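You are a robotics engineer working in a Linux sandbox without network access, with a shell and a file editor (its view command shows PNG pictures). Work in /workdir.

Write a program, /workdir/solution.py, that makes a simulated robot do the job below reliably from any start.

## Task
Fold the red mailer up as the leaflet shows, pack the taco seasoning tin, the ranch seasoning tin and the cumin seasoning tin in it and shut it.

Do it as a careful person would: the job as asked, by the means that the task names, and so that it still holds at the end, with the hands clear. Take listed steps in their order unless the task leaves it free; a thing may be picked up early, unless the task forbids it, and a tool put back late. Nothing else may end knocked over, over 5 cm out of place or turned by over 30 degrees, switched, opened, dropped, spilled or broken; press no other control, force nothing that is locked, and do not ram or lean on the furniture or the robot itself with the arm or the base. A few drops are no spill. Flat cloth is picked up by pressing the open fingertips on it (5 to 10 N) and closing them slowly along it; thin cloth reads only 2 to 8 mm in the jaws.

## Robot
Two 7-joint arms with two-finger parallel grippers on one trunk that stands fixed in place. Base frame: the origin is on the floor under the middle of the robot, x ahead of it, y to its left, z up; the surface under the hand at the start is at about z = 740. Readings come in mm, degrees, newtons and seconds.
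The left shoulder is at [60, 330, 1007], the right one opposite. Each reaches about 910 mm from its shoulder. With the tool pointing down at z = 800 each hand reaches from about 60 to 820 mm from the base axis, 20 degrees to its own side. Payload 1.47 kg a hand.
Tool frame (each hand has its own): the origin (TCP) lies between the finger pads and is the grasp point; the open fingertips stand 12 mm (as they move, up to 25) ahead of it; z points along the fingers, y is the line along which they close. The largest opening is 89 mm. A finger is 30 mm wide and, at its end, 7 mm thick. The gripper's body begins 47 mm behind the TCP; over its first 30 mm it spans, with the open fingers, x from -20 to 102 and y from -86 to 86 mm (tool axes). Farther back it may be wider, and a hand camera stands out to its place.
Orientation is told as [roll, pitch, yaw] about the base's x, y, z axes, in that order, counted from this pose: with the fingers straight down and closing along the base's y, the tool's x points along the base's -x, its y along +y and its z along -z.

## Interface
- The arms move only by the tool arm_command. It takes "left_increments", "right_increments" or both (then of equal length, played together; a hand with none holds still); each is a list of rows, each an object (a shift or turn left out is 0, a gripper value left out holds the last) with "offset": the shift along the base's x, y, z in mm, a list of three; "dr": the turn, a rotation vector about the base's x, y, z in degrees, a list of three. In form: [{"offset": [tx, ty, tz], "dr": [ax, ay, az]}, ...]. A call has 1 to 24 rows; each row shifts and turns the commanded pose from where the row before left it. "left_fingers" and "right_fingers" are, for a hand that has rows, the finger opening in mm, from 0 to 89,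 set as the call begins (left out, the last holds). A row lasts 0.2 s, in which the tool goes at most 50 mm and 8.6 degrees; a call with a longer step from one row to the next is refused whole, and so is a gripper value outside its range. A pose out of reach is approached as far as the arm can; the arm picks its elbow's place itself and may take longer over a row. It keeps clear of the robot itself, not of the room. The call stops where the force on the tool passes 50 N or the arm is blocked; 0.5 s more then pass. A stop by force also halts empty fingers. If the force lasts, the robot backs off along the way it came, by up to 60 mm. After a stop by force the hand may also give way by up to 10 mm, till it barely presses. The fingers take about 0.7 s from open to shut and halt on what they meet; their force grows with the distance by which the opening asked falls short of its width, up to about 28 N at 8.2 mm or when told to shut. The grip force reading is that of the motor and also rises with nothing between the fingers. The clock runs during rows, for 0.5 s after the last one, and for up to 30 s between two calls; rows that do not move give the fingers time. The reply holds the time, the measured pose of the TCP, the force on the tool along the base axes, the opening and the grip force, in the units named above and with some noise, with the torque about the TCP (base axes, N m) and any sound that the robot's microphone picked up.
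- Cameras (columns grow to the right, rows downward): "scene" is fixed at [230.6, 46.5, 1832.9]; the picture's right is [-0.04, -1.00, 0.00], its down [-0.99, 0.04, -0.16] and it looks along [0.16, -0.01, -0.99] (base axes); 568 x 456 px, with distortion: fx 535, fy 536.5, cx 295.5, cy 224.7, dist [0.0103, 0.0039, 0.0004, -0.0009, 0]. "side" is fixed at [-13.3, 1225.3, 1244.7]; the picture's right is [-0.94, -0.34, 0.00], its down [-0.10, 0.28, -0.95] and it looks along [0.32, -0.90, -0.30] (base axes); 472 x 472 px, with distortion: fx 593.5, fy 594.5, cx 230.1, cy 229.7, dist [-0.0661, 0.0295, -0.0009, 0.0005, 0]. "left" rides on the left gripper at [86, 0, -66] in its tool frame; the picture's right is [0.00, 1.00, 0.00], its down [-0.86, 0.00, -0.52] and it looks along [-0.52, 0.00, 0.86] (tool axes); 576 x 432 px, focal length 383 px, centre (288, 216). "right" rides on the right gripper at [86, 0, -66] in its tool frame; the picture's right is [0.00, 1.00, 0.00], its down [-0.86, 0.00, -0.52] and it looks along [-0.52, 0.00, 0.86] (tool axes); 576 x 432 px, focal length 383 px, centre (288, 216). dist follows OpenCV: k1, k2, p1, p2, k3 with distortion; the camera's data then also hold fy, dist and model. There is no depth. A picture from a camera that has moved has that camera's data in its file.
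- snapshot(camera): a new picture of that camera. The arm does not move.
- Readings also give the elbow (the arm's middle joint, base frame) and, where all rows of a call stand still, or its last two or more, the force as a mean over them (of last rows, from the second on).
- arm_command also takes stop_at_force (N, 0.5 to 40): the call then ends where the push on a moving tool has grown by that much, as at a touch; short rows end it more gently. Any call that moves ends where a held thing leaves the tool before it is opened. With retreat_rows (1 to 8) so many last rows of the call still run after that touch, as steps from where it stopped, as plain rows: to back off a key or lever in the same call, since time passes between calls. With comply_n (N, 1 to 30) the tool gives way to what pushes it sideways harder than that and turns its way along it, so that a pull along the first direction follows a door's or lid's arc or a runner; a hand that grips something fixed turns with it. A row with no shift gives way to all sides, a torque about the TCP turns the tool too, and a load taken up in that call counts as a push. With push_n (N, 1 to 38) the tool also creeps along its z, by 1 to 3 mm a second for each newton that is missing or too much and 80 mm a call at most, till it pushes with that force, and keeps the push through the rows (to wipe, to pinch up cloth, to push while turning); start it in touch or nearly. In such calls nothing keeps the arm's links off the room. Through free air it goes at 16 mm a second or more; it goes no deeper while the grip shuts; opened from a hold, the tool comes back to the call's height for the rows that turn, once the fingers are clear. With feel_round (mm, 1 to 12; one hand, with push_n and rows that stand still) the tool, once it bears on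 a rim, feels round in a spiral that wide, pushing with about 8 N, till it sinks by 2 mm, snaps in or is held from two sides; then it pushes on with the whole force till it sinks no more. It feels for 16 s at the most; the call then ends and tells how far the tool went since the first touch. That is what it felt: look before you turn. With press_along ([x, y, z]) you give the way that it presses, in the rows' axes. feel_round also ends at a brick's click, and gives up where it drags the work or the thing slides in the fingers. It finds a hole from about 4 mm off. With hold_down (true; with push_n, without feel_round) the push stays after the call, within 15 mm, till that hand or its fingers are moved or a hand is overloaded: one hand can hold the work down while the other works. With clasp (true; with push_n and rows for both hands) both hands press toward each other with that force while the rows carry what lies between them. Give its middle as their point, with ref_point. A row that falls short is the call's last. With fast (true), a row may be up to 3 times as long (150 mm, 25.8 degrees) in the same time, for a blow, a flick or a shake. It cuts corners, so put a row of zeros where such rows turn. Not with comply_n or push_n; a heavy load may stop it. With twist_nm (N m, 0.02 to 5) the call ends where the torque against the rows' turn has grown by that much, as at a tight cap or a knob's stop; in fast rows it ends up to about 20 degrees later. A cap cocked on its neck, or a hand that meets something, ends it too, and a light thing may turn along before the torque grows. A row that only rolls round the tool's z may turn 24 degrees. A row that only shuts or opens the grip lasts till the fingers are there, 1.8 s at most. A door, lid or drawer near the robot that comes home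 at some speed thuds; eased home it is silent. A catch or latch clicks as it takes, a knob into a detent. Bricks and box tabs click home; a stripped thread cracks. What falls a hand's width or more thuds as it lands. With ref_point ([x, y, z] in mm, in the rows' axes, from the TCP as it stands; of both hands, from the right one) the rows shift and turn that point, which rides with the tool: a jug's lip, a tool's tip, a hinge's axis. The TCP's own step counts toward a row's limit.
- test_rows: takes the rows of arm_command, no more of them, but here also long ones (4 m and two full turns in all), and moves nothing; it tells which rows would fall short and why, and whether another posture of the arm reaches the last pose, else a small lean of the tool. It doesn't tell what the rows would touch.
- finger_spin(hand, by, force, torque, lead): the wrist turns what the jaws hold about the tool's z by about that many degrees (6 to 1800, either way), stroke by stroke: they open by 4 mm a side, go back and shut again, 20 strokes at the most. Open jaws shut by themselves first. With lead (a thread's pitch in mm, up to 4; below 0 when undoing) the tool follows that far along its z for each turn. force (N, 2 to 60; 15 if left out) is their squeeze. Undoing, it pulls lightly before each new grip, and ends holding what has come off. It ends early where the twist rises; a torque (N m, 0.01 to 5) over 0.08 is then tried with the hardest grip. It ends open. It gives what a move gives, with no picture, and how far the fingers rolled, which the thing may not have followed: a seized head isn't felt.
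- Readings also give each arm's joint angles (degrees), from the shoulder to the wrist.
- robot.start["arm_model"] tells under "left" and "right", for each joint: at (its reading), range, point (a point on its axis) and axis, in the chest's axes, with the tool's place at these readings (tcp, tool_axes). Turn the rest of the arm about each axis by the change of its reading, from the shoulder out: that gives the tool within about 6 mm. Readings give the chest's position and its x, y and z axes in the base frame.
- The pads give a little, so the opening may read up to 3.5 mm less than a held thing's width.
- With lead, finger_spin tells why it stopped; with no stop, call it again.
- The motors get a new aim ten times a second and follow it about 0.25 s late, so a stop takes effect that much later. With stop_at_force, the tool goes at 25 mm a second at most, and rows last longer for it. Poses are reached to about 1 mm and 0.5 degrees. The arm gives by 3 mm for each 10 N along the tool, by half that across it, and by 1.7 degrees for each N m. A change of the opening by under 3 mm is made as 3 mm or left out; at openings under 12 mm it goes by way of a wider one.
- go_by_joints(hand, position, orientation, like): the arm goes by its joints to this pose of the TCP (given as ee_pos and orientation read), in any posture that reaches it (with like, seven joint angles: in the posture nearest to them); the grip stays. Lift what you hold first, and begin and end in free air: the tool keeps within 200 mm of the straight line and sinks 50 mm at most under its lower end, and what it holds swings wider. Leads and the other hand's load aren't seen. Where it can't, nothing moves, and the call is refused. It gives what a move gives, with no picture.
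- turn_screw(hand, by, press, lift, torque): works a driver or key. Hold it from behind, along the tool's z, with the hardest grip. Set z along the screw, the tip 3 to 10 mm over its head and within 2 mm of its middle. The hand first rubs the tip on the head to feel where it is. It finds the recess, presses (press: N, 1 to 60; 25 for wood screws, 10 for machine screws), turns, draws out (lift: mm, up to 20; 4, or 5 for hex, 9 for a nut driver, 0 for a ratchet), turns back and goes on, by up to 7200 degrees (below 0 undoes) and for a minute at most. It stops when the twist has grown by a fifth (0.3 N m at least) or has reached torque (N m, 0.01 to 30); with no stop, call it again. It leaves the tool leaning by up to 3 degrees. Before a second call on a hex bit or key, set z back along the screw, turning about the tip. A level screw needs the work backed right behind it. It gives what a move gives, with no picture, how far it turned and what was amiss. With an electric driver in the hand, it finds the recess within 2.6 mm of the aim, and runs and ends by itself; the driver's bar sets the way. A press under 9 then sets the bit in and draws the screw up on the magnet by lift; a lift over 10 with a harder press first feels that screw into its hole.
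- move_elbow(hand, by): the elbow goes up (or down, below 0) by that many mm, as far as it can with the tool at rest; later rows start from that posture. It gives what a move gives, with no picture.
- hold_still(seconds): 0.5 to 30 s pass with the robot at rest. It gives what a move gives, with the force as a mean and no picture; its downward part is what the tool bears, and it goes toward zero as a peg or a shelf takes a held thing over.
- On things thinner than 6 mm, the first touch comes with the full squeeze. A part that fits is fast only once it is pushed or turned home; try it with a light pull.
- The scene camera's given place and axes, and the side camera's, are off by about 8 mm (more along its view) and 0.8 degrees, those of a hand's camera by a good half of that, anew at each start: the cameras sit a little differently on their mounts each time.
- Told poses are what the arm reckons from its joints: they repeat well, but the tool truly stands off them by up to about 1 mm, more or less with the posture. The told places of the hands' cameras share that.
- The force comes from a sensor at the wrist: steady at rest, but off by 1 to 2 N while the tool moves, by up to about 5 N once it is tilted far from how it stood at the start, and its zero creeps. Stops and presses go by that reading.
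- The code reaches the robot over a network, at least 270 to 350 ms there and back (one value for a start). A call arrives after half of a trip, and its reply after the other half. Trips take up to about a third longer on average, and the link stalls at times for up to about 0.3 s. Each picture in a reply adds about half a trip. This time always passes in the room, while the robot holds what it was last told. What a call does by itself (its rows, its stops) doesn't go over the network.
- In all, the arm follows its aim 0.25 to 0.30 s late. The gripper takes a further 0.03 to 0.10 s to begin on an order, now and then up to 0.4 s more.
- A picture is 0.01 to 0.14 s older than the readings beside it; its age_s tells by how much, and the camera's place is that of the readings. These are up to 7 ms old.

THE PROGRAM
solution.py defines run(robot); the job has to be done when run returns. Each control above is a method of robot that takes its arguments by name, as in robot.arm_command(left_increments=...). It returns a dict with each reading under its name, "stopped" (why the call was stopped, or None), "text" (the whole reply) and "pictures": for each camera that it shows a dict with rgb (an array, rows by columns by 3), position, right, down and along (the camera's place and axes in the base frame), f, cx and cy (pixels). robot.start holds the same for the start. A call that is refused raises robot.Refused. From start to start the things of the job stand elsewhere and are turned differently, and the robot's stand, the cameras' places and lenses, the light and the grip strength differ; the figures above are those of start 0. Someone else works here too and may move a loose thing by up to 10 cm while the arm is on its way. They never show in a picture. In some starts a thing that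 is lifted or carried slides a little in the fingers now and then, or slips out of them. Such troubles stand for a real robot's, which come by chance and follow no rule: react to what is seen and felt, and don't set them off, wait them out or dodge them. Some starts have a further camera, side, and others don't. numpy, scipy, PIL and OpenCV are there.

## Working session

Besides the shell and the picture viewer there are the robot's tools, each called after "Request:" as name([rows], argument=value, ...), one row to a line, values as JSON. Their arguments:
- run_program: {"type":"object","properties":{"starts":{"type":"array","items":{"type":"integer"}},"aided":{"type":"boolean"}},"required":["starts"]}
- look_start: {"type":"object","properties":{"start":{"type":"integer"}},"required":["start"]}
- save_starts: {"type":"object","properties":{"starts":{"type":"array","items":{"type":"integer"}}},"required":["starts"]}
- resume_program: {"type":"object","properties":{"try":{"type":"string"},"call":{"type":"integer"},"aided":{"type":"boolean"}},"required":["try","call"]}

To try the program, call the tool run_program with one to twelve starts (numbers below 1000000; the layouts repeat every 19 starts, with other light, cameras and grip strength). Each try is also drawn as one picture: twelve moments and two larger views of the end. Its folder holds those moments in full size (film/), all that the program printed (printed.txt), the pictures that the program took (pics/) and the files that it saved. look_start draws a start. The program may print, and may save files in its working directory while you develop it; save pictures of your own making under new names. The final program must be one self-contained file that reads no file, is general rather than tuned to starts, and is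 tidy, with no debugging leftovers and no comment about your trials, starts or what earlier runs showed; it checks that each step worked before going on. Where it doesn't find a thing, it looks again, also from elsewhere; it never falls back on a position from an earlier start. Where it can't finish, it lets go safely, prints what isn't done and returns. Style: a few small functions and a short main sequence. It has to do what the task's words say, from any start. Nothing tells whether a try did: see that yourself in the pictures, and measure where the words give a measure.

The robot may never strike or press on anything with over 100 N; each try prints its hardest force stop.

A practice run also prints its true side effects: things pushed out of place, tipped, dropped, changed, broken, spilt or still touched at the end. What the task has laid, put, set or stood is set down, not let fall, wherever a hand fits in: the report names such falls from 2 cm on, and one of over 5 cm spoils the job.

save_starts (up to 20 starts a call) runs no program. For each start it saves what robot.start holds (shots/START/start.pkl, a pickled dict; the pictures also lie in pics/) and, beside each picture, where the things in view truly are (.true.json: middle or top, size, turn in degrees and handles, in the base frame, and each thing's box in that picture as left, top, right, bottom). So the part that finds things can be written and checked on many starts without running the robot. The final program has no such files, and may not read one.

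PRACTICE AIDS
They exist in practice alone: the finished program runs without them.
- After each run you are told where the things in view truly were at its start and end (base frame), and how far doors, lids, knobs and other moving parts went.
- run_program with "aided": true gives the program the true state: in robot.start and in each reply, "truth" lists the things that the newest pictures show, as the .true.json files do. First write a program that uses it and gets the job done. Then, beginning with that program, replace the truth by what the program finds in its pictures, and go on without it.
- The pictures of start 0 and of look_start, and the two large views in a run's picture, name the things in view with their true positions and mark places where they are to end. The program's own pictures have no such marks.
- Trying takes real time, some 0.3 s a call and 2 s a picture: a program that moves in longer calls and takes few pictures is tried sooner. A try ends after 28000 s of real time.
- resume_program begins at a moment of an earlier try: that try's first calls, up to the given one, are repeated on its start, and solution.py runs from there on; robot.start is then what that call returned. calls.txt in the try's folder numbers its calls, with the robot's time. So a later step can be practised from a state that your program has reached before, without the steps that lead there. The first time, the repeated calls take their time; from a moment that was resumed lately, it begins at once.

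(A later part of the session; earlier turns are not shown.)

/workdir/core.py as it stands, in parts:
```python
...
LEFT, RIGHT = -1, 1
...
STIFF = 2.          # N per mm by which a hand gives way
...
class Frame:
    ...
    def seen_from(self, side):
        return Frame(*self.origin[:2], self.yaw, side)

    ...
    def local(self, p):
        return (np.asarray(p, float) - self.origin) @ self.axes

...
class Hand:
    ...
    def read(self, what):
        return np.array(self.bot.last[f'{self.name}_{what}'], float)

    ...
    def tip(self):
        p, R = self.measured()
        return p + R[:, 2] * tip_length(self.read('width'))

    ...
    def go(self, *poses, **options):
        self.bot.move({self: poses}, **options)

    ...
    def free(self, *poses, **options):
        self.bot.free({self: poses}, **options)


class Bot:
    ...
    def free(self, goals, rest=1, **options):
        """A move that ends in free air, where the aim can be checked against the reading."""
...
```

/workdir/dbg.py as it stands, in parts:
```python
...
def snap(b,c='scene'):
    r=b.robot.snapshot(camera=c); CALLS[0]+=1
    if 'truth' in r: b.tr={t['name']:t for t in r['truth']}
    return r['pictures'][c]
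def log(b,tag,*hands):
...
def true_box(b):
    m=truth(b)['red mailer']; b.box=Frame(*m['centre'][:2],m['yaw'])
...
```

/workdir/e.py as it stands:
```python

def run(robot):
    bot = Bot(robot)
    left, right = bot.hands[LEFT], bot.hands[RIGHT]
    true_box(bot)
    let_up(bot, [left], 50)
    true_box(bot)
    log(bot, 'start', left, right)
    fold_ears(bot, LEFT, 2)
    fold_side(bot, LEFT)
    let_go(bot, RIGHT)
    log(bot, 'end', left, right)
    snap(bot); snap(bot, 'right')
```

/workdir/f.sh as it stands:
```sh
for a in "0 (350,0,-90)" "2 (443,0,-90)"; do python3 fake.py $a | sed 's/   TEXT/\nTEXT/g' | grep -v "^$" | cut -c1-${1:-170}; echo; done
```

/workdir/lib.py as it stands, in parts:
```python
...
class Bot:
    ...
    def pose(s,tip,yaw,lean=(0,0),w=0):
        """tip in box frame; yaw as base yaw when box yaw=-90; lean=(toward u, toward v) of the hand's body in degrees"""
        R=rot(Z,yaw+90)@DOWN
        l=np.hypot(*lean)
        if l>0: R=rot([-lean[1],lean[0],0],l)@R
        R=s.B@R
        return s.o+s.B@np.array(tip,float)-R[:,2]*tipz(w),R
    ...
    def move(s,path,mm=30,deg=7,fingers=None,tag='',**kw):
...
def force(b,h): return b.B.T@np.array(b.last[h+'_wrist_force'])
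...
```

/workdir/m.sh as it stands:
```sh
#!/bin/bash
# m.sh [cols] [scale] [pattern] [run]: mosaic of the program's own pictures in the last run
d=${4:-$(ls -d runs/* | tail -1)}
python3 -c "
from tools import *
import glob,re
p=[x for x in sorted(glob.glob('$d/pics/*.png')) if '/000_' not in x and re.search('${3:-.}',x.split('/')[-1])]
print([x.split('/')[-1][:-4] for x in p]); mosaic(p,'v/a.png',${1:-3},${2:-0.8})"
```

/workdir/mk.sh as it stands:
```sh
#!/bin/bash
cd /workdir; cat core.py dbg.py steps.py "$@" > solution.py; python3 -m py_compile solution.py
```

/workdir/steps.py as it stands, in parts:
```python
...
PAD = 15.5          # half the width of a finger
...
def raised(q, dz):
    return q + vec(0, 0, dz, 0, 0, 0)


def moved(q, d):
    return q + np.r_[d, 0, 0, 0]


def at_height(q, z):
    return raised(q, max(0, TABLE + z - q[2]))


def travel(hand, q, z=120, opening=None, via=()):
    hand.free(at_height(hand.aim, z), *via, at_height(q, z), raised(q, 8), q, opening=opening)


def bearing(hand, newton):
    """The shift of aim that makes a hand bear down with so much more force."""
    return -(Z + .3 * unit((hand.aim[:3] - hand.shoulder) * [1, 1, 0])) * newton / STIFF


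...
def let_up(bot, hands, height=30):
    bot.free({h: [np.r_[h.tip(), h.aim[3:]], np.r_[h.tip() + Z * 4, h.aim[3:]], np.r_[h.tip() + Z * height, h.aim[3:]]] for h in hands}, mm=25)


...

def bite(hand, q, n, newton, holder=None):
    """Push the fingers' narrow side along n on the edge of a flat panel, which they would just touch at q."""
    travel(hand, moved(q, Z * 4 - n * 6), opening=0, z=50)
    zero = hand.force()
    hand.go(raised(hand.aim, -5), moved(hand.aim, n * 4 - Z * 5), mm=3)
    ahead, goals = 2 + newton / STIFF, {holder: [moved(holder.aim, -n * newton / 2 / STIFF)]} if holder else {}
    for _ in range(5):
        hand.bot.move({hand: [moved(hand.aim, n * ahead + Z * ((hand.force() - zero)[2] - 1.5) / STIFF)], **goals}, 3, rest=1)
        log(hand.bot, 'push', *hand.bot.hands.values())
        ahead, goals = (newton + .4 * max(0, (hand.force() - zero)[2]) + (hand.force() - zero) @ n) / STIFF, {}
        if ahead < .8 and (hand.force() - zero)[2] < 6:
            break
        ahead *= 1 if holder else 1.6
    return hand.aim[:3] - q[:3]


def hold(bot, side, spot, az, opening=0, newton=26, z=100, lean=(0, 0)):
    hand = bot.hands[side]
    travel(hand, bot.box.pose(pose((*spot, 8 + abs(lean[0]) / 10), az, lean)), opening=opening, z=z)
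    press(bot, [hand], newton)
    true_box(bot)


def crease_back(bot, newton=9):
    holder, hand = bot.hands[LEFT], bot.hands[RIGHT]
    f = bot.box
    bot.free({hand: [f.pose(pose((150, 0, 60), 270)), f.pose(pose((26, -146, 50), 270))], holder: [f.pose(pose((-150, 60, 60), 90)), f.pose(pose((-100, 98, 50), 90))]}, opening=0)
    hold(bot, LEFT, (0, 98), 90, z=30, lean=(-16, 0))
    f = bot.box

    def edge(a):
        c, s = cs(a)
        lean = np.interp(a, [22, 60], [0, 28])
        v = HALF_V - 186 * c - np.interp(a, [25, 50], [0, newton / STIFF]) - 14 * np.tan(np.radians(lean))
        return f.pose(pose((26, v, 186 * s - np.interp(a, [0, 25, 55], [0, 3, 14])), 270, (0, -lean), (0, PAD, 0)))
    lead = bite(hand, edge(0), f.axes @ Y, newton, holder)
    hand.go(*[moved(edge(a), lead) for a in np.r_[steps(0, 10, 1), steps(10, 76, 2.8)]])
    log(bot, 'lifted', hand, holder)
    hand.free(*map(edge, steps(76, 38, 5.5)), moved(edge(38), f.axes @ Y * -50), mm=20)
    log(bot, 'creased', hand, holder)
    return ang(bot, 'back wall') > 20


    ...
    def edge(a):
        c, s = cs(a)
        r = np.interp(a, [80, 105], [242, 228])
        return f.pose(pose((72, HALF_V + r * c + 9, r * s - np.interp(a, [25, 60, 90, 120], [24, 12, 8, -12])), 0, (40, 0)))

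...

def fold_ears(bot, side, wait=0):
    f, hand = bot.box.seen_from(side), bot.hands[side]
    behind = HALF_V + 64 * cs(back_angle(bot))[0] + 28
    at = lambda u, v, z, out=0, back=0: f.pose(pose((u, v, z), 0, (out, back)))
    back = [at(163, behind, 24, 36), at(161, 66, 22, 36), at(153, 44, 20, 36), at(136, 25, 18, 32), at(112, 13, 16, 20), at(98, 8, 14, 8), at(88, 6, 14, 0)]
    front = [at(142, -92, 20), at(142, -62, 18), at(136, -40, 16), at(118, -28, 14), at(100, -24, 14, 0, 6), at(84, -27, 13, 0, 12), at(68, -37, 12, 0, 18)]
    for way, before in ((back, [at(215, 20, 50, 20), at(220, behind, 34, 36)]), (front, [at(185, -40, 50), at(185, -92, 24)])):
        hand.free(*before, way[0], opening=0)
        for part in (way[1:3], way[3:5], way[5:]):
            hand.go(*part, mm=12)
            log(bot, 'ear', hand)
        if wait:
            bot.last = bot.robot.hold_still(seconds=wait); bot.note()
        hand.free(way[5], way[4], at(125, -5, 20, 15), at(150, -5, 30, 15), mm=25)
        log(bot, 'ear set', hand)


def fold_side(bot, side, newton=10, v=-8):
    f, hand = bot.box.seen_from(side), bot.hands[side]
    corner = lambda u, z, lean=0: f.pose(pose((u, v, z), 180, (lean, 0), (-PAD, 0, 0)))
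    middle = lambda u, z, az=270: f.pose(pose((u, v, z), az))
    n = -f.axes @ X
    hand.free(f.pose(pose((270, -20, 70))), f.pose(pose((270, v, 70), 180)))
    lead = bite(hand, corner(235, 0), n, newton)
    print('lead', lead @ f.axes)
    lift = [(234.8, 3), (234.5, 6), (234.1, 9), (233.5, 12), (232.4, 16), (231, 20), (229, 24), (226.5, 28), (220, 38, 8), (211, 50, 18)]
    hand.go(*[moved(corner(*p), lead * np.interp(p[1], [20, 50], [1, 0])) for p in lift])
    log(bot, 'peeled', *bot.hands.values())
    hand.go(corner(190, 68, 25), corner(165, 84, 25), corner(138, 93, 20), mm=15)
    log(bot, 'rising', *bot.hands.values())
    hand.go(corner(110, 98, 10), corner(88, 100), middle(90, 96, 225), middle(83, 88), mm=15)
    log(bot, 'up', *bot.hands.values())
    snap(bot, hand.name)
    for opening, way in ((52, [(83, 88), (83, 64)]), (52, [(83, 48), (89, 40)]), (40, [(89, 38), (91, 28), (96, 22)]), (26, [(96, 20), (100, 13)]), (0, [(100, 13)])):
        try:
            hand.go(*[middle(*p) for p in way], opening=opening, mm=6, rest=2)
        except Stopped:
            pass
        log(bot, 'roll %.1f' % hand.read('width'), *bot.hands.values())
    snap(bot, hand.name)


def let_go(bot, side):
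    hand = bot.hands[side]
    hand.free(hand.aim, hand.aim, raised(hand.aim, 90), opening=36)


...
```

```bash
cd /workdir
python3 - <<'E'
s=open('steps.py').read()
a=s.index('def fold_ears('); b=s.index('def fold_side(')
s=s[:a]+'''def push_ear(hand, before, way, after):
    hand.free(*before, way[0], opening=0)
    hand.go(*way[1:], mm=13, rest=8)
    log(hand.bot, 'ear', *hand.bot.hands.values())
    hand.free(*way[:3:-1][1:], *after, mm=25)
    log(hand.bot, 'ear set', hand)


def fold_ears(bot, side, fully=True):
    f, hand = bot.box.seen_from(side), bot.hands[side]
    at = lambda u, v, z, out=0, back=0: f.pose(pose((u, v, z), 0, (out, back)))
    behind = 90 if fully else 112
    back = [at(163, behind, 24, 36), at(161, 66, 22, 36), at(153, 44, 20, 36), at(136, 25, 18, 32), at(112, 13, 16, 20)]
    back += [at(96, 10, 14, 8, -3), at(80, 12, 13, 0, -6), at(66, 24, 12, 0, -11)] if fully else [at(98, 8, 14, 8), at(88, 6, 14)]
    front = [at(142, -92, 20), at(142, -62, 18), at(136, -40, 16), at(118, -28, 14), at(100, -24, 14, 0, 6), at(84, -27, 13, 0, 12), at(68, -37, 12, 0, 18)]
    push_ear(hand, [at(215, 20, 60, 20), at(220, behind, 34, 36)], back, [at(150, -5, 30, 15)])
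    push_ear(hand, [at(185, -40, 40), at(185, -92, 24)], front, [at(150, -10, 30)])


def pinch_ears(bot, side):
    f, hand = bot.box.seen_from(side), bot.hands[side]
    at = lambda u, v, z, az=270: f.pose(pose((u, v, z), az, (0, -4)))
    hand.free(at(270, -20, 70, 0), at(270, -20, 90, 180), at(170, -10, 105, 245), at(100, 5, 105), opening=0)
    hand.free(at(100, 5, 30), opening=76)
    log(bot, 'round ears', *bot.hands.values())
    hand.go(hand.aim, opening=0, rest=2)
    log(bot, 'pinched %.1f' % hand.read('width'), *bot.hands.values())
    snap(bot, hand.name)
    for v, z in ((3, 18), (1, 8), (0, 0), (0, -5)):
        hand.go(at(100, v, z), mm=4, rest=1)
        log(bot, 'pulled %.1f' % hand.read('width'), *bot.hands.values())


'''+s[b:]
open('steps.py','w').write(s)
open('e.py','w').write('''
def run(robot):
    bot = Bot(robot)
    left, right = bot.hands[LEFT], bot.hands[RIGHT]
    true_box(bot)
    let_up(bot, [left], 50)
    true_box(bot)
    fold_ears(bot, LEFT, False)
    pinch_ears(bot, LEFT)
    let_go(bot, RIGHT)
    log(bot, 'right free', left, right)
    true_box(bot)
    right.free(bot.box.pose(pose((215, -50, 115), 0, (10, 0))))
    fold_ears(bot, RIGHT)
    fold_side(bot, RIGHT)
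    let_go(bot, RIGHT)
    log(bot, 'end', left, right)
    snap(bot); snap(bot, 'right')
''')
E
./mk.sh e.py; ./f.sh 200
```

```text
TEXT left near limit row 2 [ 456.  364. 1098.] [-32. -17.  22. 111.   6.  84. 169.]
ear 12; ear set 14; ear 22; ear set 24; round ears 36; pinched 0.0 37; pulled 0.0 40; pulled 0.0 41; pulled 0.0 43; pulled 0.0 45; right free 47; ear 64; ear set 67; ear 74; ear set 76; push 89; push 
peeled 99; rising 101; up 106; roll 52.0 108; roll 52.0 111; roll 40.0 113; roll 26.0 115; roll 0.0 116; end 119; 

ear 18; ear set 20; ear 27; ear set 29; round ears 41; pinched 0.0 43; pulled 0.0 45; pulled 0.0 47; pulled 0.0 49; pulled 0.0 50; right free 52; ear 70; ear set 72; ear 80; ear set 82; push 95; push 
peeled 104; rising 107; up 111; roll 52.0 114; roll 52.0 116; roll 40.0 118; roll 26.0 120; roll 0.0 122; end 124; 
```

Request:
resume_program(try="027_start11", call=40, aided=true)

```text
start 11: the program ran to its end; ended at 242 s after 44 calls; force stops 0; side effects: kit box left front ear is still touched; kit box left back ear is still touched; picture: runs/029_start11/film.png
truly, at the start (base frame, mm): red mailer middle [448.0, 17.0, 741.0], turned -97.0 degrees; taco seasoning tin middle [744.0, 251.0, 757.0], turned -36.0 degrees; red mailer inside top [452.0, 16.0, 743.0], turned -97.0 degrees; ranch seasoning tin middle [614.0, 229.0, 757.0], turned -119.0 degrees; cumin seasoning tin middle [521.0, -308.0, 757.0], turned 75.0 degrees; red mailer right wall top middle [427.0, -152.0, 741.0], turned to 0.0 degrees (shut 90.0, open 0.0); red mailer right inner wall middle [423.0, -186.0, 741.0], turned to 0.0 degrees (shut 90.0, open 0.0); red mailer right outer wall middle [431.0, -117.0, 741.0], turned to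 0.0 degrees (shut 90.0, open 0.0); red mailer right back ear middle [523.0, -121.0, 741.0], turned to 0.0 degrees (shut 90.0, open 0.0); red mailer right front ear middle [341.0, -99.0, 741.0], turned to -0.0 degrees (shut 90.0, open 0.0); red mailer right lid wing middle [618.0, -120.0, 741.0], turned to 0.0 degrees (shut 90.0, open 0.0); red mailer back wall middle [540.0, 6.0, 741.0], turned to -0.0 degrees (shut 90.0, open 0.0); red mailer front wall middle [355.0, 28.0, 741.0], turned to 0.0 degrees (shut 90.0, open 0.0); red mailer lid middle [631.0, -5.0, 741.0], turned to -0.0 degrees (shut 90.0, open 0.0); red mailer left outer wall middle [464.0, 151.0, 741.0], turned to 0.0 degrees (shut 90.0, open 0.0); red mailer left back ear middle [554.0, 132.0, 741.0], turned to 0.0 degrees (shut 90.0, open 0.0)
truly, at the end (base frame, mm): red mailer middle [443.0, 2.0, 741.0], turned -93.0 degrees; taco seasoning tin middle [744.0, 251.0, 757.0], turned -36.0 degrees; red mailer inside top [447.0, 2.0, 743.0], turned -93.0 degrees; ranch seasoning tin middle [614.0, 229.0, 757.0], turned -119.0 degrees; cumin seasoning tin middle [521.0, -308.0, 757.0], turned 75.0 degrees; red mailer left back ear middle [481.0, 100.0, 771.0], turned to 92.1 degrees (shut 90.0, open 0.0); red mailer left front ear middle [415.0, 103.0, 771.0], turned to 92.3 degrees (shut 90.0, open 0.0); red mailer left outer wall middle [450.0, 137.0, 742.0], turned to 0.6 degrees (shut 90.0, open 0.0); red mailer right wall top middle [438.0, -98.0, 807.0], turned to 53.6 degrees (shut 90.0, open 0.0); red mailer right lid wing middle [499.0, -116.0, 865.0], turned to -2.4 degrees (shut 90.0, open 0.0); red mailer left wall top middle [452.0, 172.0, 742.0], turned to -0.3 degrees (shut 90.0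, open 0.0); red mailer right inner wall middle [439.0, -87.0, 779.0], turned to 110.4 degrees (shut 90.0, open 0.0); red mailer right outer wall middle [438.0, -101.0, 773.0], turned to 90.1 degrees (shut 90.0, open 0.0); red mailer right back ear middle [472.0, -99.0, 771.0], turned to 89.6 degrees (shut 90.0, open 0.0); red mailer left lid wing middle [509.0, 115.0, 865.0], turned to 0.1 degrees (shut 90.0, open 0.0); red mailer left inner wall middle [453.0, 206.0, 742.0], turned to 0.2 degrees (shut 90.0, open 0.0)
truly, parts that move: red mailer right wall top turns from 90 (shut) to 0 (open) degrees: 0 at the start, 0 to 58.4 on the way, 53.6 at the end; red mailer right inner wall turns from 90 (shut) to 0 (open) degrees: 0 at the start, 0 to 120.4 on the way, 110.4 at the end; red mailer right outer wall turns from 90 (shut) to 0 (open) degrees: 0 at the start, 0 to 90.6 on the way, 90.1 at the end; red mailer right back ear turns from 90 (shut) to 0 (open) degrees: 0 at the start, -0.6 to 144.7 on the way, 89.6 at the end; red mailer right front ear turns from 90 (shut) to 0 (open) degrees: -0 at the start, -0 to 167.2 on the way, 90 at the end; red mailer right lid wing turns from 90 (shut) to 0 (open) degrees: 0 at the start, -2.9 to 0.2 on the way, -2.4 at the end; red mailer back wall turns from 90 (shut) to 0 (open) degrees: -0 at the start, -0 to 92.2 on the way, 92.2 at the end; red mailer front wall turns from 90 (shut) to 0 (open) degrees: 0 at the start, 0 to 92.2 on the way, 92.2 at the end
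)F(-1.4,3.0,-0.3) B=88 F=92 Lbe=91 Lfe=91 box[1 0 1]/-1/t0
17 168s pulled 3.1 L(-96.9,4.6,11.1)F(-2.1,-6.3,29.4) R(69.7,-61.8,25.6)F(-1.7,3.0,-0.4) B=92 F=92 Lbe=91 Lfe=91 box[1 0 1]/-1/t0
18 171s right free L(-96.8,4.7,11.0)F(-2.1,-6.3,29.4) R(70.3,-61.6,116.4)F(0.2,0.2,-0.4) B=92 F=92 Lbe=91 Lfe=91 box[1 0 0]/-1/t0
21 182s ear L(-98.3,4.1,10.4)F(-1.7,-2.6,26.2) R(66.1,23.0,11.2)F(1.1,-2.2,-0.8) B=92 F=92 Lbe=91 Lfe=91 Rbe=145 box[0 2 1]/1/t0
22 184s ear set R(150.0,-5.7,29.3)F(0.1,0.1,-0.4) Lbe=91 Lfe=91 Rbe=100 B~91 box[1 6 0]/3/t0
24 192s ear L(-101.5,7.4,9.8)F(-6.3,2.3,24.3) R(67.2,-36.8,12.7)F(0.2,0.1,-0.1) F=92 Lbe=91 Lfe=92 Rbe=96 Rfe=167 B~87 box[-3  4  0]/0/t0
25 194s ear set R(150.0,-9.8,29.7)F(-0.1,0.2,-0.4) Lbe=91 Lfe=92 Rbe=96 Rfe=99 Rw=-1 B~90 box[-3  4  0]/0/t0
30 206s push L(-100.5,7.0,9.5)F(-5.2,2.2,24.4) R(247.0,-8.2,1.0)F(2.6,0.1,-0.6) B=92 F=92 Lbe=92 Lfe=92 box[-2  4  0]/0/t0
31 208s push L(-100.5,7.0,9.5)F(-5.4,2.5,24.4) R(246.7,-8.2,0.3)F(13.4,-1.7,4.1) B=92 F=92 Lbe=92 Lfe=92 box[-2  4  0]/0/t0
lead [-10.46424792   0.68373959   0.34143403]
32 211s peeled L(-100.8,7.0,9.5)F(-5.6,1.8,24.6) R(226.2,-8.0,46.1)F(2.8,-0.1,0.2) B=92 F=92 Lbe=92 Lfe=92 Ri=26 Ro=5 Rt=16 box[-3  4  0]/0/t0
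33 213s rising L(-100.8,6.9,9.4)F(-5.4,2.1,24.0) R(152.5,-8.1,88.2)F(1.7,0.8,-0.4) Lbe=92 Lfe=92 Rfe=98 Ri=61 Rw=-1 Ro=33 Rt=19 B~90 box[-2  4  0]/0/t0
34 217s up L(-100.6,6.9,9.4)F(-5.4,2.3,23.8) R(82.5,-8.3,88.6)F(0.2,-0.4,0.6) Lbe=92 Lfe=92 Rbe=95 Rfe=98 Ri=77 Rw=-1 Ro=63 Rt=17 B~90 box[-2  4  0]/0/t0
36 220s roll 53.2 L(-100.5,6.8,9.4)F(-4.9,2.6,23.1) R(82.6,-7.7,70.4)F(3.0,-4.3,14.0) Lbe=92 Lfe=92 Rbe=92 Rfe=98 Ri=85 Rw=-3 Ro=79 Rt=18 B~90 box[-2  4  0]/0/t0
37 222s roll 55.6 L(-100.3,6.8,9.3)F(-4.9,1.9,24.1) R(92.3,-6.9,43.0)F(7.9,-0.1,6.8) Lbe=92 Lfe=92 Rbe=94 Rfe=95 Ri=92 Rw=-3 Ro=91 Rt=46 B~89 box[-2  4  0]/0/t0
38 229s roll 43.8 L(-100.4,6.7,9.3)F(-5.0,2.0,24.1) R(96.4,-7.2,25.1)F(2.1,0.9,5.2) Lbe=92 Lfe=92 Rbe=92 Rfe=93 Ri=110 Rw=-2 Ro=90 Rt=56 B~89 box[-3  4  0]/0/t0
39 231s roll 34.3 L(-100.4,6.7,9.3)F(-4.7,2.7,23.7) R(100.8,-6.7,22.0)F(8.2,-6.1,18.9) Lbe=92 Lfe=92 Rbe=90 Rfe=90 Ri=120 Rw=-2 Ro=90 Rt=58 B~89 box[-3  4  0]/0/t0
40 238s roll 34.3 L(-100.5,6.7,9.2)F(-4.9,2.6,23.5) R(100.6,-6.4,22.0)F(8.4,-4.8,19.7) Lbe=92 Lfe=92 Rbe=90 Rfe=90 Ri=120 Rw=-2 Ro=90 Rt=58 B~89 box[-3  4  0]/0/t0
42 240s end L(-100.3,6.6,9.0)F(-4.5,2.1,23.3) R(99.6,-9.0,103.5)F(-0.1,0.3,-0.5) Lbe=92 Lfe=92 Rbe=90 Rfe=90 Ri=112 Rw=-2 Ro=90 Rt=54 B~89 box[-2  3  0]/0/t0
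```

```bash
cd /workdir; head -16 runs/029_start11/printed.txt | cut -c1-200; ./m.sh 3 0.75 
```

```text
   TEXT stopped in row 5 (left hand): the held thing left the tool; the commanded pose is now the measured one
4 137s ear L(-88.3,6.7,14.4)F(-0.7,0.2,0.2) R(69.9,-61.4,26.0)F(0.6,0.5,0.1) B=83 F=90 Lbe=118
5 139s ear set L(-150.7,-4.6,31.0)F(0.2,-0.3,0.0) F=90 Lbe=64 B~77
7 146s ear L(-67.5,-36.6,12.3)F(-0.3,0.9,-0.5) R(69.8,-61.7,26.1)F(0.3,-0.5,0.4) B=76 F=90 Lbe=64 Lfe=157
8 148s ear set L(-150.0,-9.8,30.0)F(-0.0,0.1,0.1) F=90 Lbe=64 Lfe=86 B~76
11 160s round ears L(-100.1,4.6,29.6)F(0.0,-0.1,0.0) R(69.8,-61.5,26.1)F(0.1,0.1,0.6) B=76 F=90 Lbe=64 Lfe=86
12 161s pinched 3.1 L(-99.8,5.1,29.8)F(0.3,-0.2,0.6) R(69.8,-61.4,26.1)F(0.3,0.5,0.2) B=75 F=90 Lbe=89 Lfe=89
14 163s pulled 3.1 L(-97.7,5.5,29.0)F(-1.6,-5.8,19.6) R(69.7,-61.1,25.7)F(-1.1,2.8,-0.2) B=75 F=90 Lbe=91 Lfe=91
15 165s pulled 3.1 L(-97.1,5.6,23.1)F(-2.3,-4.8,26.3) R(69.7,-61.7,25.6)F(-1.6,3.2,-0.4) B=81 F=92 Lbe=91 Lfe=91 box[1 0 1]/-1/t0
16 167s pulled 3.1 L(-97.2,4.7,14.8)F(-2.7,-4.5,26.2) R(69.7,-61.8,25.6)F(-1.4,3.0,-0.3) B=88 F=92 Lbe=91 Lfe=91 box[1 0 1]/-1/t0
17 168s pulled 3.1 L(-96.9,4.6,11.1)F(-2.1,-6.3,29.4) R(69.7,-61.8,25.6)F(-1.7,3.0,-0.4) B=92 F=92 Lbe=91 Lfe=91 box[1 0 1]/-1/t0
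18 171s right free L(-96.8,4.7,11.0)F(-2.1,-6.3,29.4) R(70.3,-61.6,116.4)F(0.2,0.2,-0.4) B=92 F=92 Lbe=91 Lfe=91 box[1 0 0]/-1/t0
21 182s ear L(-98.3,4.1,10.4)F(-1.7,-2.6,26.2) R(66.1,23.0,11.2)F(1.1,-2.2,-0.8) B=92 F=92 Lbe=91 Lfe=91 Rbe=145 box[0 2 1]/1/t0
22 184s ear set R(150.0,-5.7,29.3)F(0.1,0.1,-0.4) Lbe=91 Lfe=91 Rbe=100 B~91 box[1 6 0]/3/t0
24 192s ear L(-101.5,7.4,9.8)F(-6.3,2.3,24.3) R(67.2,-36.8,12.7)F(0.2,0.1,-0.1) F=92 Lbe=91 Lfe=92 Rbe=96 Rfe=167 B~87 box[-3  4  0]/0/t0
25 194s ear set R(150.0,-9.8,29.7)F(-0.1,0.2,-0.4) Lbe=91 Lfe=92 Rbe=96 Rfe=99 Rw=-1 B~90 box[-3  4  0]/0/t0
['076_left', '103_right', '111_right', '113_scene', '114_right']
```

View /workdir/v/a.png

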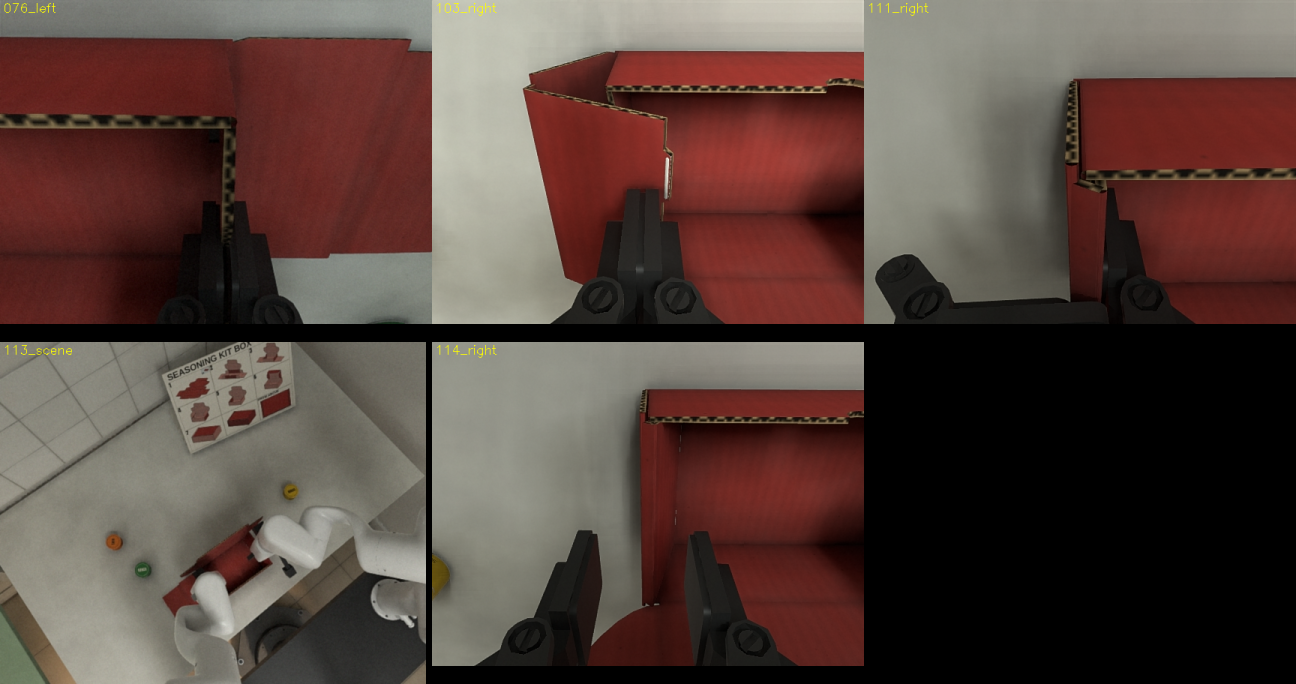

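```bash
cd /workdir
python3 - <<'E'
s=open('steps.py').read()
a=s.index('def bite('); b=s.index('def hold(')
s=s[:a]+'''def bite(hand, q, n, newton, holder=None):
    """Push the fingers' narrow side along n on the edge of a flat panel, which they would just touch at q."""
    travel(hand, moved(q, Z * 4 - n * 8), opening=0, z=50)
    zero = hand.force()
    hand.go(raised(hand.aim, -5), moved(hand.aim, n * 5 - Z * 5), mm=3)
    ahead, goals = 2 + newton / STIFF, {holder: [moved(holder.aim, -n * newton / 2 / STIFF)]} if holder else {}
    for _ in range(7):
        hand.bot.move({hand: [moved(hand.aim, n * ahead + Z * ((hand.force() - zero)[2] - 1.5) / STIFF)], **goals}, 3, rest=1)
        log(hand.bot, 'push', *hand.bot.hands.values())
        ahead, goals = (newton + .4 * max(0, (hand.force() - zero)[2]) + (hand.force() - zero) @ n) / STIFF, {}
        if ahead < .8 and (hand.force() - zero)[2] < 6:
            break


'''+s[b:]
s=s.replace("""    lead = bite(hand, edge(0), f.axes @ Y, newton, holder)
""","""    bite(hand, edge(0), f.axes @ Y, newton, holder)
    lead = (hand.aim - edge(0))[:3]
""")
a=s.index('def pinch_ears('); b=s.index('def let_go(')
s=s[:a]+'''def settle(hand, zero, newton):
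    """Make a gripping hand bear straight down with this force."""
    for _ in range(3):
        miss = hand.force() - zero - Z * newton
        if np.abs(miss).max() < 2.5:
            break
        hand.go(moved(hand.aim, miss / STIFF * [.8, .8, 1]), mm=4, rest=1)
        log(hand.bot, 'settle', *hand.bot.hands.values())


def pinch_ears(bot, side):
    f, hand = bot.box.seen_from(side), bot.hands[side]
    at = lambda u, v, z, az=270: f.pose(pose((u, v, z), az, (0, -4)))
    hand.free(at(270, -20, 70, 0), at(270, -20, 90, 180), at(170, -10, 105, 245), at(100, 5, 105), opening=0)
    hand.free(at(100, 5, 30), opening=76)
    zero = hand.force()
    hand.go(hand.aim, opening=0, rest=2)
    hand.go(moved(at(100, 3, 8), bearing(hand, 20) * [1, 1, 0]), mm=4, rest=1)
    for _ in range(6):
        height = hand.tip()[2]
        hand.go(raised(hand.aim, -4), rest=1)
        log(bot, 'pulled %.1f' % hand.read('width'), *bot.hands.values())
        if height - hand.tip()[2] < 1.6 or (hand.force() - zero)[2] > 36:
            break
    settle(hand, zero, 14)


def finish_ear(bot, side):
    f, hand = bot.box.seen_from(side), bot.hands[side]
    at = lambda u, v, z, lean: f.pose(pose((u, v, z), 270, (0, -lean)))
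    way = [at(100, 6, 16, 4), at(85, 11, 16, 4), at(68, 9, 15, 5), at(54, 16, 14, 9), at(43, 25, 13, 13)]
    hand.free(np.r_[hand.tip(), hand.aim[3:]], way[0], opening=30, rest=2)
    hand.go(*way[1:], mm=12, rest=8)
    log(bot, 'ear', *bot.hands.values())
    hand.free(*way[3:0:-1], at(100, 6, 20, 4), at(100, 0, 90, 0), mm=25)
    log(bot, 'ear set', hand)


def fold_side(bot, side, newton=8, v=-8):
    f, hand, holder = bot.box.seen_from(side), bot.hands[side], bot.hands[-side]
    corner = lambda u, z, lean=0: f.pose(pose((u, v, z), 180, (lean, 0), (-PAD, 0, 0)))
    middle = lambda u, z, az=270: f.pose(pose((u, v, z), az))
    hand.free(at_height(hand.aim, 60), f.pose(pose((270, -20, 90), 180 if side == LEFT else 0)), f.pose(pose((262, v, 60), 180)), opening=0)
    held_at = holder.tip()
    bite(hand, corner(235, 0), -f.axes @ X, newton)
    f.origin = f.origin + f.axes @ X * (f.local(hand.tip() - holder.tip() + held_at)[0] - PAD - 234.3)
    print('shift', bot.box.local(f.origin))
    lead = (hand.aim - corner(235, 0))[:3]
    lift = [(234.8, 3, 0), (234.5, 6, 3), (233.5, 9, 10), (231, 13, 19), (227, 17, 27), (220, 22, 36), (210, 28, 45), (195, 36, 50)]
    hand.go(*[moved(corner(*p), lead * np.interp(p[1], [6, 22], [1, 0])) for p in lift])
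    log(bot, 'peeled', *bot.hands.values())
    hand.go(corner(178, 46, 50), corner(160, 60, 42), corner(140, 74, 30), corner(120, 86, 15), mm=15)
    log(bot, 'rising', *bot.hands.values())
    hand.go(corner(103, 95), corner(88, 98), middle(90, 94, 225), middle(83, 86), mm=15)
    log(bot, 'up', *bot.hands.values())
    for opening, way in ((52, [(83, 86), (95, 82)]), (76, [(95, 82), (95, 56)]), (52, [(83, 56), (83, 46), (89, 38)]), (40, [(89, 38), (91, 30), (96, 25)]), (26, [(96, 24), (100, 24)]), (0, [(100, 24)])):
        try:
            hand.go(*[middle(*p) for p in way], opening=opening, mm=8, rest=1 + 2 * (opening == 0))
        except Stopped:
            pass
        log(bot, 'roll %.1f' % hand.read('width'), *bot.hands.values())
    snap(bot, hand.name)


'''+s[b:]
open('steps.py','w').write(s)
open('e.py','w').write('''
def run(robot):
    bot = Bot(robot)
    left, right = bot.hands[LEFT], bot.hands[RIGHT]
    true_box(bot)
    let_up(bot, [left], 50)
    true_box(bot)
    fold_ears(bot, LEFT, False)
    pinch_ears(bot, LEFT)
    let_go(bot, RIGHT)
    log(bot, 'right free', left, right)
    true_box(bot)
    right.free(bot.box.pose(pose((215, -50, 115), 0, (10, 0))))
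    fold_ears(bot, RIGHT)
    fold_side(bot, RIGHT)
    if right.read('width') < 16:
        true_box(bot)
        finish_ear(bot, LEFT)
        true_box(bot)
        fold_side(bot, LEFT)
        let_go(bot, LEFT)
    let_go(bot, RIGHT)
    log(bot, 'end', left, right)
    snap(bot); snap(bot, 'right')
''')
E
./mk.sh e.py; ./f.sh 200
```

```text
TEXT left near limit row 2 [ 456.  364. 1098.] [-32. -17.  22. 111.   6.  84. 169.]
ear 12; ear set 14; ear 22; ear set 24; pulled 0.0 41; pulled 0.0 42; pulled 0.0 43; pulled 0.0 45; pulled 0.0 46; pulled 0.0 47; settle 49; settle 50; settle 52; right free 54; ear 71; ear set 74; ea
peeled 109; rising 111; up 115; roll 52.0 117; roll 76.0 119; roll 52.0 121; roll 40.0 123; roll 26.0 125; roll 0.0 127; 
TEXT arms 118 [[131, 263, 1288], [290, 115, 1012], [336, 43, 923]] [[112, -283, 1296], [286, -125, 1035], [342, -74, 938]]
ear 133; ear set 136; push 145; push 146; push 148; push 149; push 151; push 152; push 154; shift [ 2.63000000e+01 -5.83977311e-15  0.00000000e+00]
peeled 157; rising 160; up 164; roll 52.0 165; roll 76.0 167; roll 52.0 170; roll 40.0 172; roll 26.0 173; roll 0.0 175; end 180; 

ear 18; ear set 20; ear 27; ear set 29; pulled 0.0 46; pulled 0.0 48; pulled 0.0 49; pulled 0.0 50; pulled 0.0 52; pulled 0.0 53; settle 54; settle 56; settle 57; right free 59; ear 77; ear set 79; ea
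peeled 114; rising 117; up 121; roll 52.0 123; roll 76.0 125; roll 52.0 127; roll 40.0 129; roll 26.0 130; roll 0.0 132; 
TEXT arms 118 [[175, 245, 1268], [366, 106, 1008], [429, 43, 923]] [[163, -260, 1278], [372, -117, 1035], [435, -74, 938]]
ear 139; ear set 141; push 150; push 152; push 153; push 155; push 156; push 158; push 159; shift [ 2.63000000e+01 -5.83977311e-15  0.00000000e+00]
peeled 162; rising 165; up 169; roll 52.0 171; roll 76.0 173; roll 52.0 175; roll 40.0 177; roll 26.0 179; roll 0.0 180; end 185; 
```

Request:
resume_program(try="027_start11", call=40, aided=true)

```text
start 11: the program ran to its end; ended at 284 s after 70 calls; force stops 0; side effects: none; picture: runs/030_start11/film.png
truly, at the start (base frame, mm): red mailer middle [448.0, 17.0, 741.0], turned -97.0 degrees; taco seasoning tin middle [744.0, 251.0, 757.0], turned -36.0 degrees; red mailer inside top [452.0, 16.0, 743.0], turned -97.0 degrees; ranch seasoning tin middle [614.0, 229.0, 757.0], turned -119.0 degrees; cumin seasoning tin middle [521.0, -308.0, 757.0], turned 75.0 degrees; red mailer right wall top middle [427.0, -152.0, 741.0], turned to 0.0 degrees (shut 90.0, open 0.0); red mailer right inner wall middle [423.0, -186.0, 741.0], turned to 0.0 degrees (shut 90.0, open 0.0); red mailer right outer wall middle [431.0, -117.0, 741.0], turned to 0.0 degrees (shut 90.0, open 0.0); red mailer right back ear middle [523.0, -121.0, 741.0], turned to 0.0 degrees (shut 90.0, open 0.0); red mailer right front ear middle [341.0, -99.0, 741.0], turned to -0.0 degrees (shut 90.0, open 0.0); red mailer right lid wing middle [618.0, -120.0, 741.0], turned to 0.0 degrees (shut 90.0, open 0.0); red mailer back wall middle [540.0, 6.0, 741.0], turned to -0.0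 degrees (shut 90.0, open 0.0); red mailer front wall middle [355.0, 28.0, 741.0], turned to 0.0 degrees (shut 90.0, open 0.0); red mailer lid middle [631.0, -5.0, 741.0], turned to -0.0 degrees (shut 90.0, open 0.0); red mailer left outer wall middle [464.0, 151.0, 741.0], turned to 0.0 degrees (shut 90.0, open 0.0); red mailer left back ear middle [554.0, 132.0, 741.0], turned to 0.0 degrees (shut 90.0, open 0.0)
truly, at the end (base frame, mm): red mailer middle [436.0, 2.0, 741.0], turned -92.0 degrees; taco seasoning tin middle [744.0, 251.0, 757.0], turned -36.0 degrees; red mailer inside top [440.0, 2.0, 743.0], turned -92.0 degrees; ranch seasoning tin middle [614.0, 229.0, 757.0], turned -119.0 degrees; cumin seasoning tin middle [521.0, -308.0, 757.0], turned 75.0 degrees; red mailer left lid wing middle [524.0, 115.0, 863.0], turned to -0.7 degrees (shut 90.0, open 0.0); red mailer right lid wing middle [517.0, -116.0, 863.0], turned to -1.3 degrees (shut 90.0, open 0.0); red mailer right front ear middle [382.0, -96.0, 781.0], turned to 89.9 degrees (shut 90.0, open 0.0); red mailer left front ear middle [387.0, 114.0, 780.0], turned to 68.3 degrees (shut 90.0, open 0.0); red mailer left back ear middle [480.0, 104.0, 776.0], turned to 82.9 degrees (shut 90.0, open 0.0); red mailer right back ear middle [473.0, -104.0, 776.0], turned to 78.7 degrees (shut 90.0, open 0.0); red mailer lid middle [520.0, -1.0, 862.0], turned to -1.1 degrees (shut 90.0, open 0.0); red mailer right outer wall middle [432.0, -133.0, 742.0], turned to 0.5 degrees (shut 90.0, open 0.0); red mailer left outer wall middle [441.0, 137.0, 742.0], turned to 0.6 degrees (shut 90.0, open 0.0); red mailer right inner wall middle [430.0, -193.0, 764.0], turned to 43.2 degrees (shut 90.0, open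 0.0); red mailer left inner wall middle [443.0, 197.0, 764.0], turned to 45.1 degrees (shut 90.0, open 0.0)
truly, parts that move: red mailer right wall top turns from 90 (shut) to 0 (open) degrees: 0 at the start, 0 to 2.1 on the way, 0 at the end; red mailer right inner wall turns from 90 (shut) to 0 (open) degrees: 0 at the start, 0 to 43.5 on the way, 43.2 at the end; red mailer right outer wall turns from 90 (shut) to 0 (open) degrees: 0 at the start, -0.1 to 0.6 on the way, 0.5 at the end; red mailer right back ear turns from 90 (shut) to 0 (open) degrees: 0 at the start, -0.6 to 144 on the way, 78.7 at the end; red mailer right front ear turns from 90 (shut) to 0 (open) degrees: -0 at the start, -0 to 168.7 on the way, 89.9 at the end; red mailer right lid wing turns from 90 (shut) to 0 (open) degrees: 0 at the start, -1.4 to 0.2 on the way, -1.3 at the end; red mailer back wall turns from 90 (shut) to 0 (open) degrees: -0 at the start, -0 to 92.2 on the way, 92.2 at the end; red mailer front wall turns from 90 (shut) to 0 (open) degrees: 0 at the start, 0 to 92.2 on the way, 91.9 at the end
s ear L(-43.2,24.9,13.0)F(-0.5,-0.6,0.4) R(102.9,-5.4,24.4)F(0.2,0.1,2.6) B=92 F=92 Lbe=151 Lfe=86 Rbe=91 Rfe=91 Ri=43 Rw=-1 box[4 1 1]/0/t0
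48 242s ear set L(-100.2,-0.5,90.2)F(-0.2,0.1,0.2) F=92 Lbe=83 Lfe=68 Rbe=91 Rfe=91 Ri=43 Rw=-1 B~92 box[3 0 1]/0/t0
52 251s push L(-248.4,-8.2,-0.4)F(-2.8,0.2,2.7) R(100.2,-5.6,24.3)F(0.5,0.7,1.3) B=92 F=92 Rbe=90 Rfe=90 Ri=43 Rw=-1 box[ 0 -2  1]/1/t0
53 253s push L(-246.5,-8.6,-0.2)F(-4.7,0.4,0.7) R(101.4,-5.7,24.3)F(3.9,-1.2,3.5) B=92 F=92 Rbe=91 Rfe=91 Ri=43 Rw=-1 box[ 2 -2  1]/1/t0
54 254s push L(-245.8,-8.2,-0.2)F(-6.9,0.1,2.8) R(101.8,-5.8,24.3)F(4.2,-0.3,5.1) B=92 F=92 Rbe=91 Rfe=91 Ri=43 Rw=-1 box[ 3 -2  1]/1/t0
55 255s push L(-245.1,-8.4,-0.1)F(-6.6,0.7,1.3) R(102.4,-5.7,24.5)F(4.8,0.5,2.0) B=92 F=92 Rbe=92 Rfe=92 Ri=43 Rw=-1 box[ 4 -2  1]/1/t0
56 256s push L(-244.6,-8.4,-0.1)F(-7.3,1.0,0.8) R(102.7,-5.6,24.4)F(5.6,0.2,5.0) B=92 F=92 Rbe=92 Rfe=92 Ri=43 Rw=-1 box[ 4 -2  0]/1/t0
shift [2.18648767e+00 2.50164318e-14 0.00000000e+00]
57 259s peeled L(-215.9,-2.0,31.5)F(-19.2,-1.4,14.5) R(107.5,-5.6,24.3)F(14.5,-1.0,6.6) B=92 F=92 Li=39 Lt=5 Rbe=93 Rfe=93 Ri=43 Rw=-1 box[10  1  0]/0/t0
58 262s rising L(-132.3,-7.4,82.0)F(0.0,-0.3,-0.3) R(99.8,-5.6,24.4)F(0.3,0.3,3.2) Lbe=83 Lfe=68 Li=45 Rbe=91 Rfe=91 Ri=43 Rw=-1 B~92
59 266s up L(-80.7,-7.6,86.3)F(0.3,-0.1,0.2) R(100.0,-5.6,24.4)F(0.5,-1.2,4.6) F=92 Lbe=83 Lfe=68 Lid=-1 Rbe=90 Rfe=90 Ri=43 Rw=-1 B~92 box[ 0 -1  0]/1/t0
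60 268s roll 51.4 L(-92.7,-7.9,82.3)F(0.1,-0.1,0.2) R(100.1,-5.6,24.4)F(0.0,-0.1,2.1) Lbe=83 Lfe=68 Lid=-1 Rbe=90 Rfe=90 Ri=43 Rw=-1 B~92 box[ 0 -1  1]/1/t0
61 270s roll 76.3 L(-92.6,-8.1,56.7)F(0.1,-0.1,0.1) R(100.1,-5.6,24.4)F(0.1,0.2,1.9) Lbe=83 Lfe=68 Rbe=90 Rfe=90 Ri=43 Rw=-1 B~93 box[ 0 -1  1]/1/t0
62 272s roll 51.1 L(-86.3,-7.6,37.6)F(-0.0,0.2,0.1) R(100.1,-5.7,24.3)F(0.3,-0.9,2.5) Lbe=83 Lfe=62 Rbe=90 Rfe=90 Ri=43 Rw=-1 B~93 box[ 0 -1  1]/1/t0
63 274s roll 39.2 L(-93.9,-7.7,25.2)F(0.2,0.5,0.0) R(100.2,-5.8,24.2)F(0.7,-0.6,3.7) Lbe=83 Lfe=60 Rbe=90 Rfe=90 Ri=43 Rw=-1 B~94 box[ 0 -2  0]/1/t0
64 276s roll 26.2 L(-97.8,-7.2,24.2)F(0.3,0.4,0.2) R(100.0,-5.5,24.2)F(0.3,0.1,3.4) Lbe=83 Lfe=62 Li=45 Rbe=90 Rfe=90 Ri=43 B~93 box[-1 -2  1]/1/t0
65 278s roll 3.1 L(-98.2,-7.0,24.3)F(-2.3,0.8,-0.1) R(100.9,-5.6,24.0)F(1.7,-1.0,3.1) Lbe=91 Lfe=68 Li=45 Rbe=90 Rfe=90 Ri=43 B~93 box[ 1 -2  1]/1/t0
68 283s end L(-97.7,-7.8,114.0)F(-0.0,0.2,-0.1) R(100.1,-5.8,113.9)F(-0.0,0.2,-0.1) Lbe=83 Lfe=68 Li=45 Lid=-1 Rbe=79 Rfe=90 Ri=43 Rw=-1 B~80 box[ 0 -2  0]/1/t0
```

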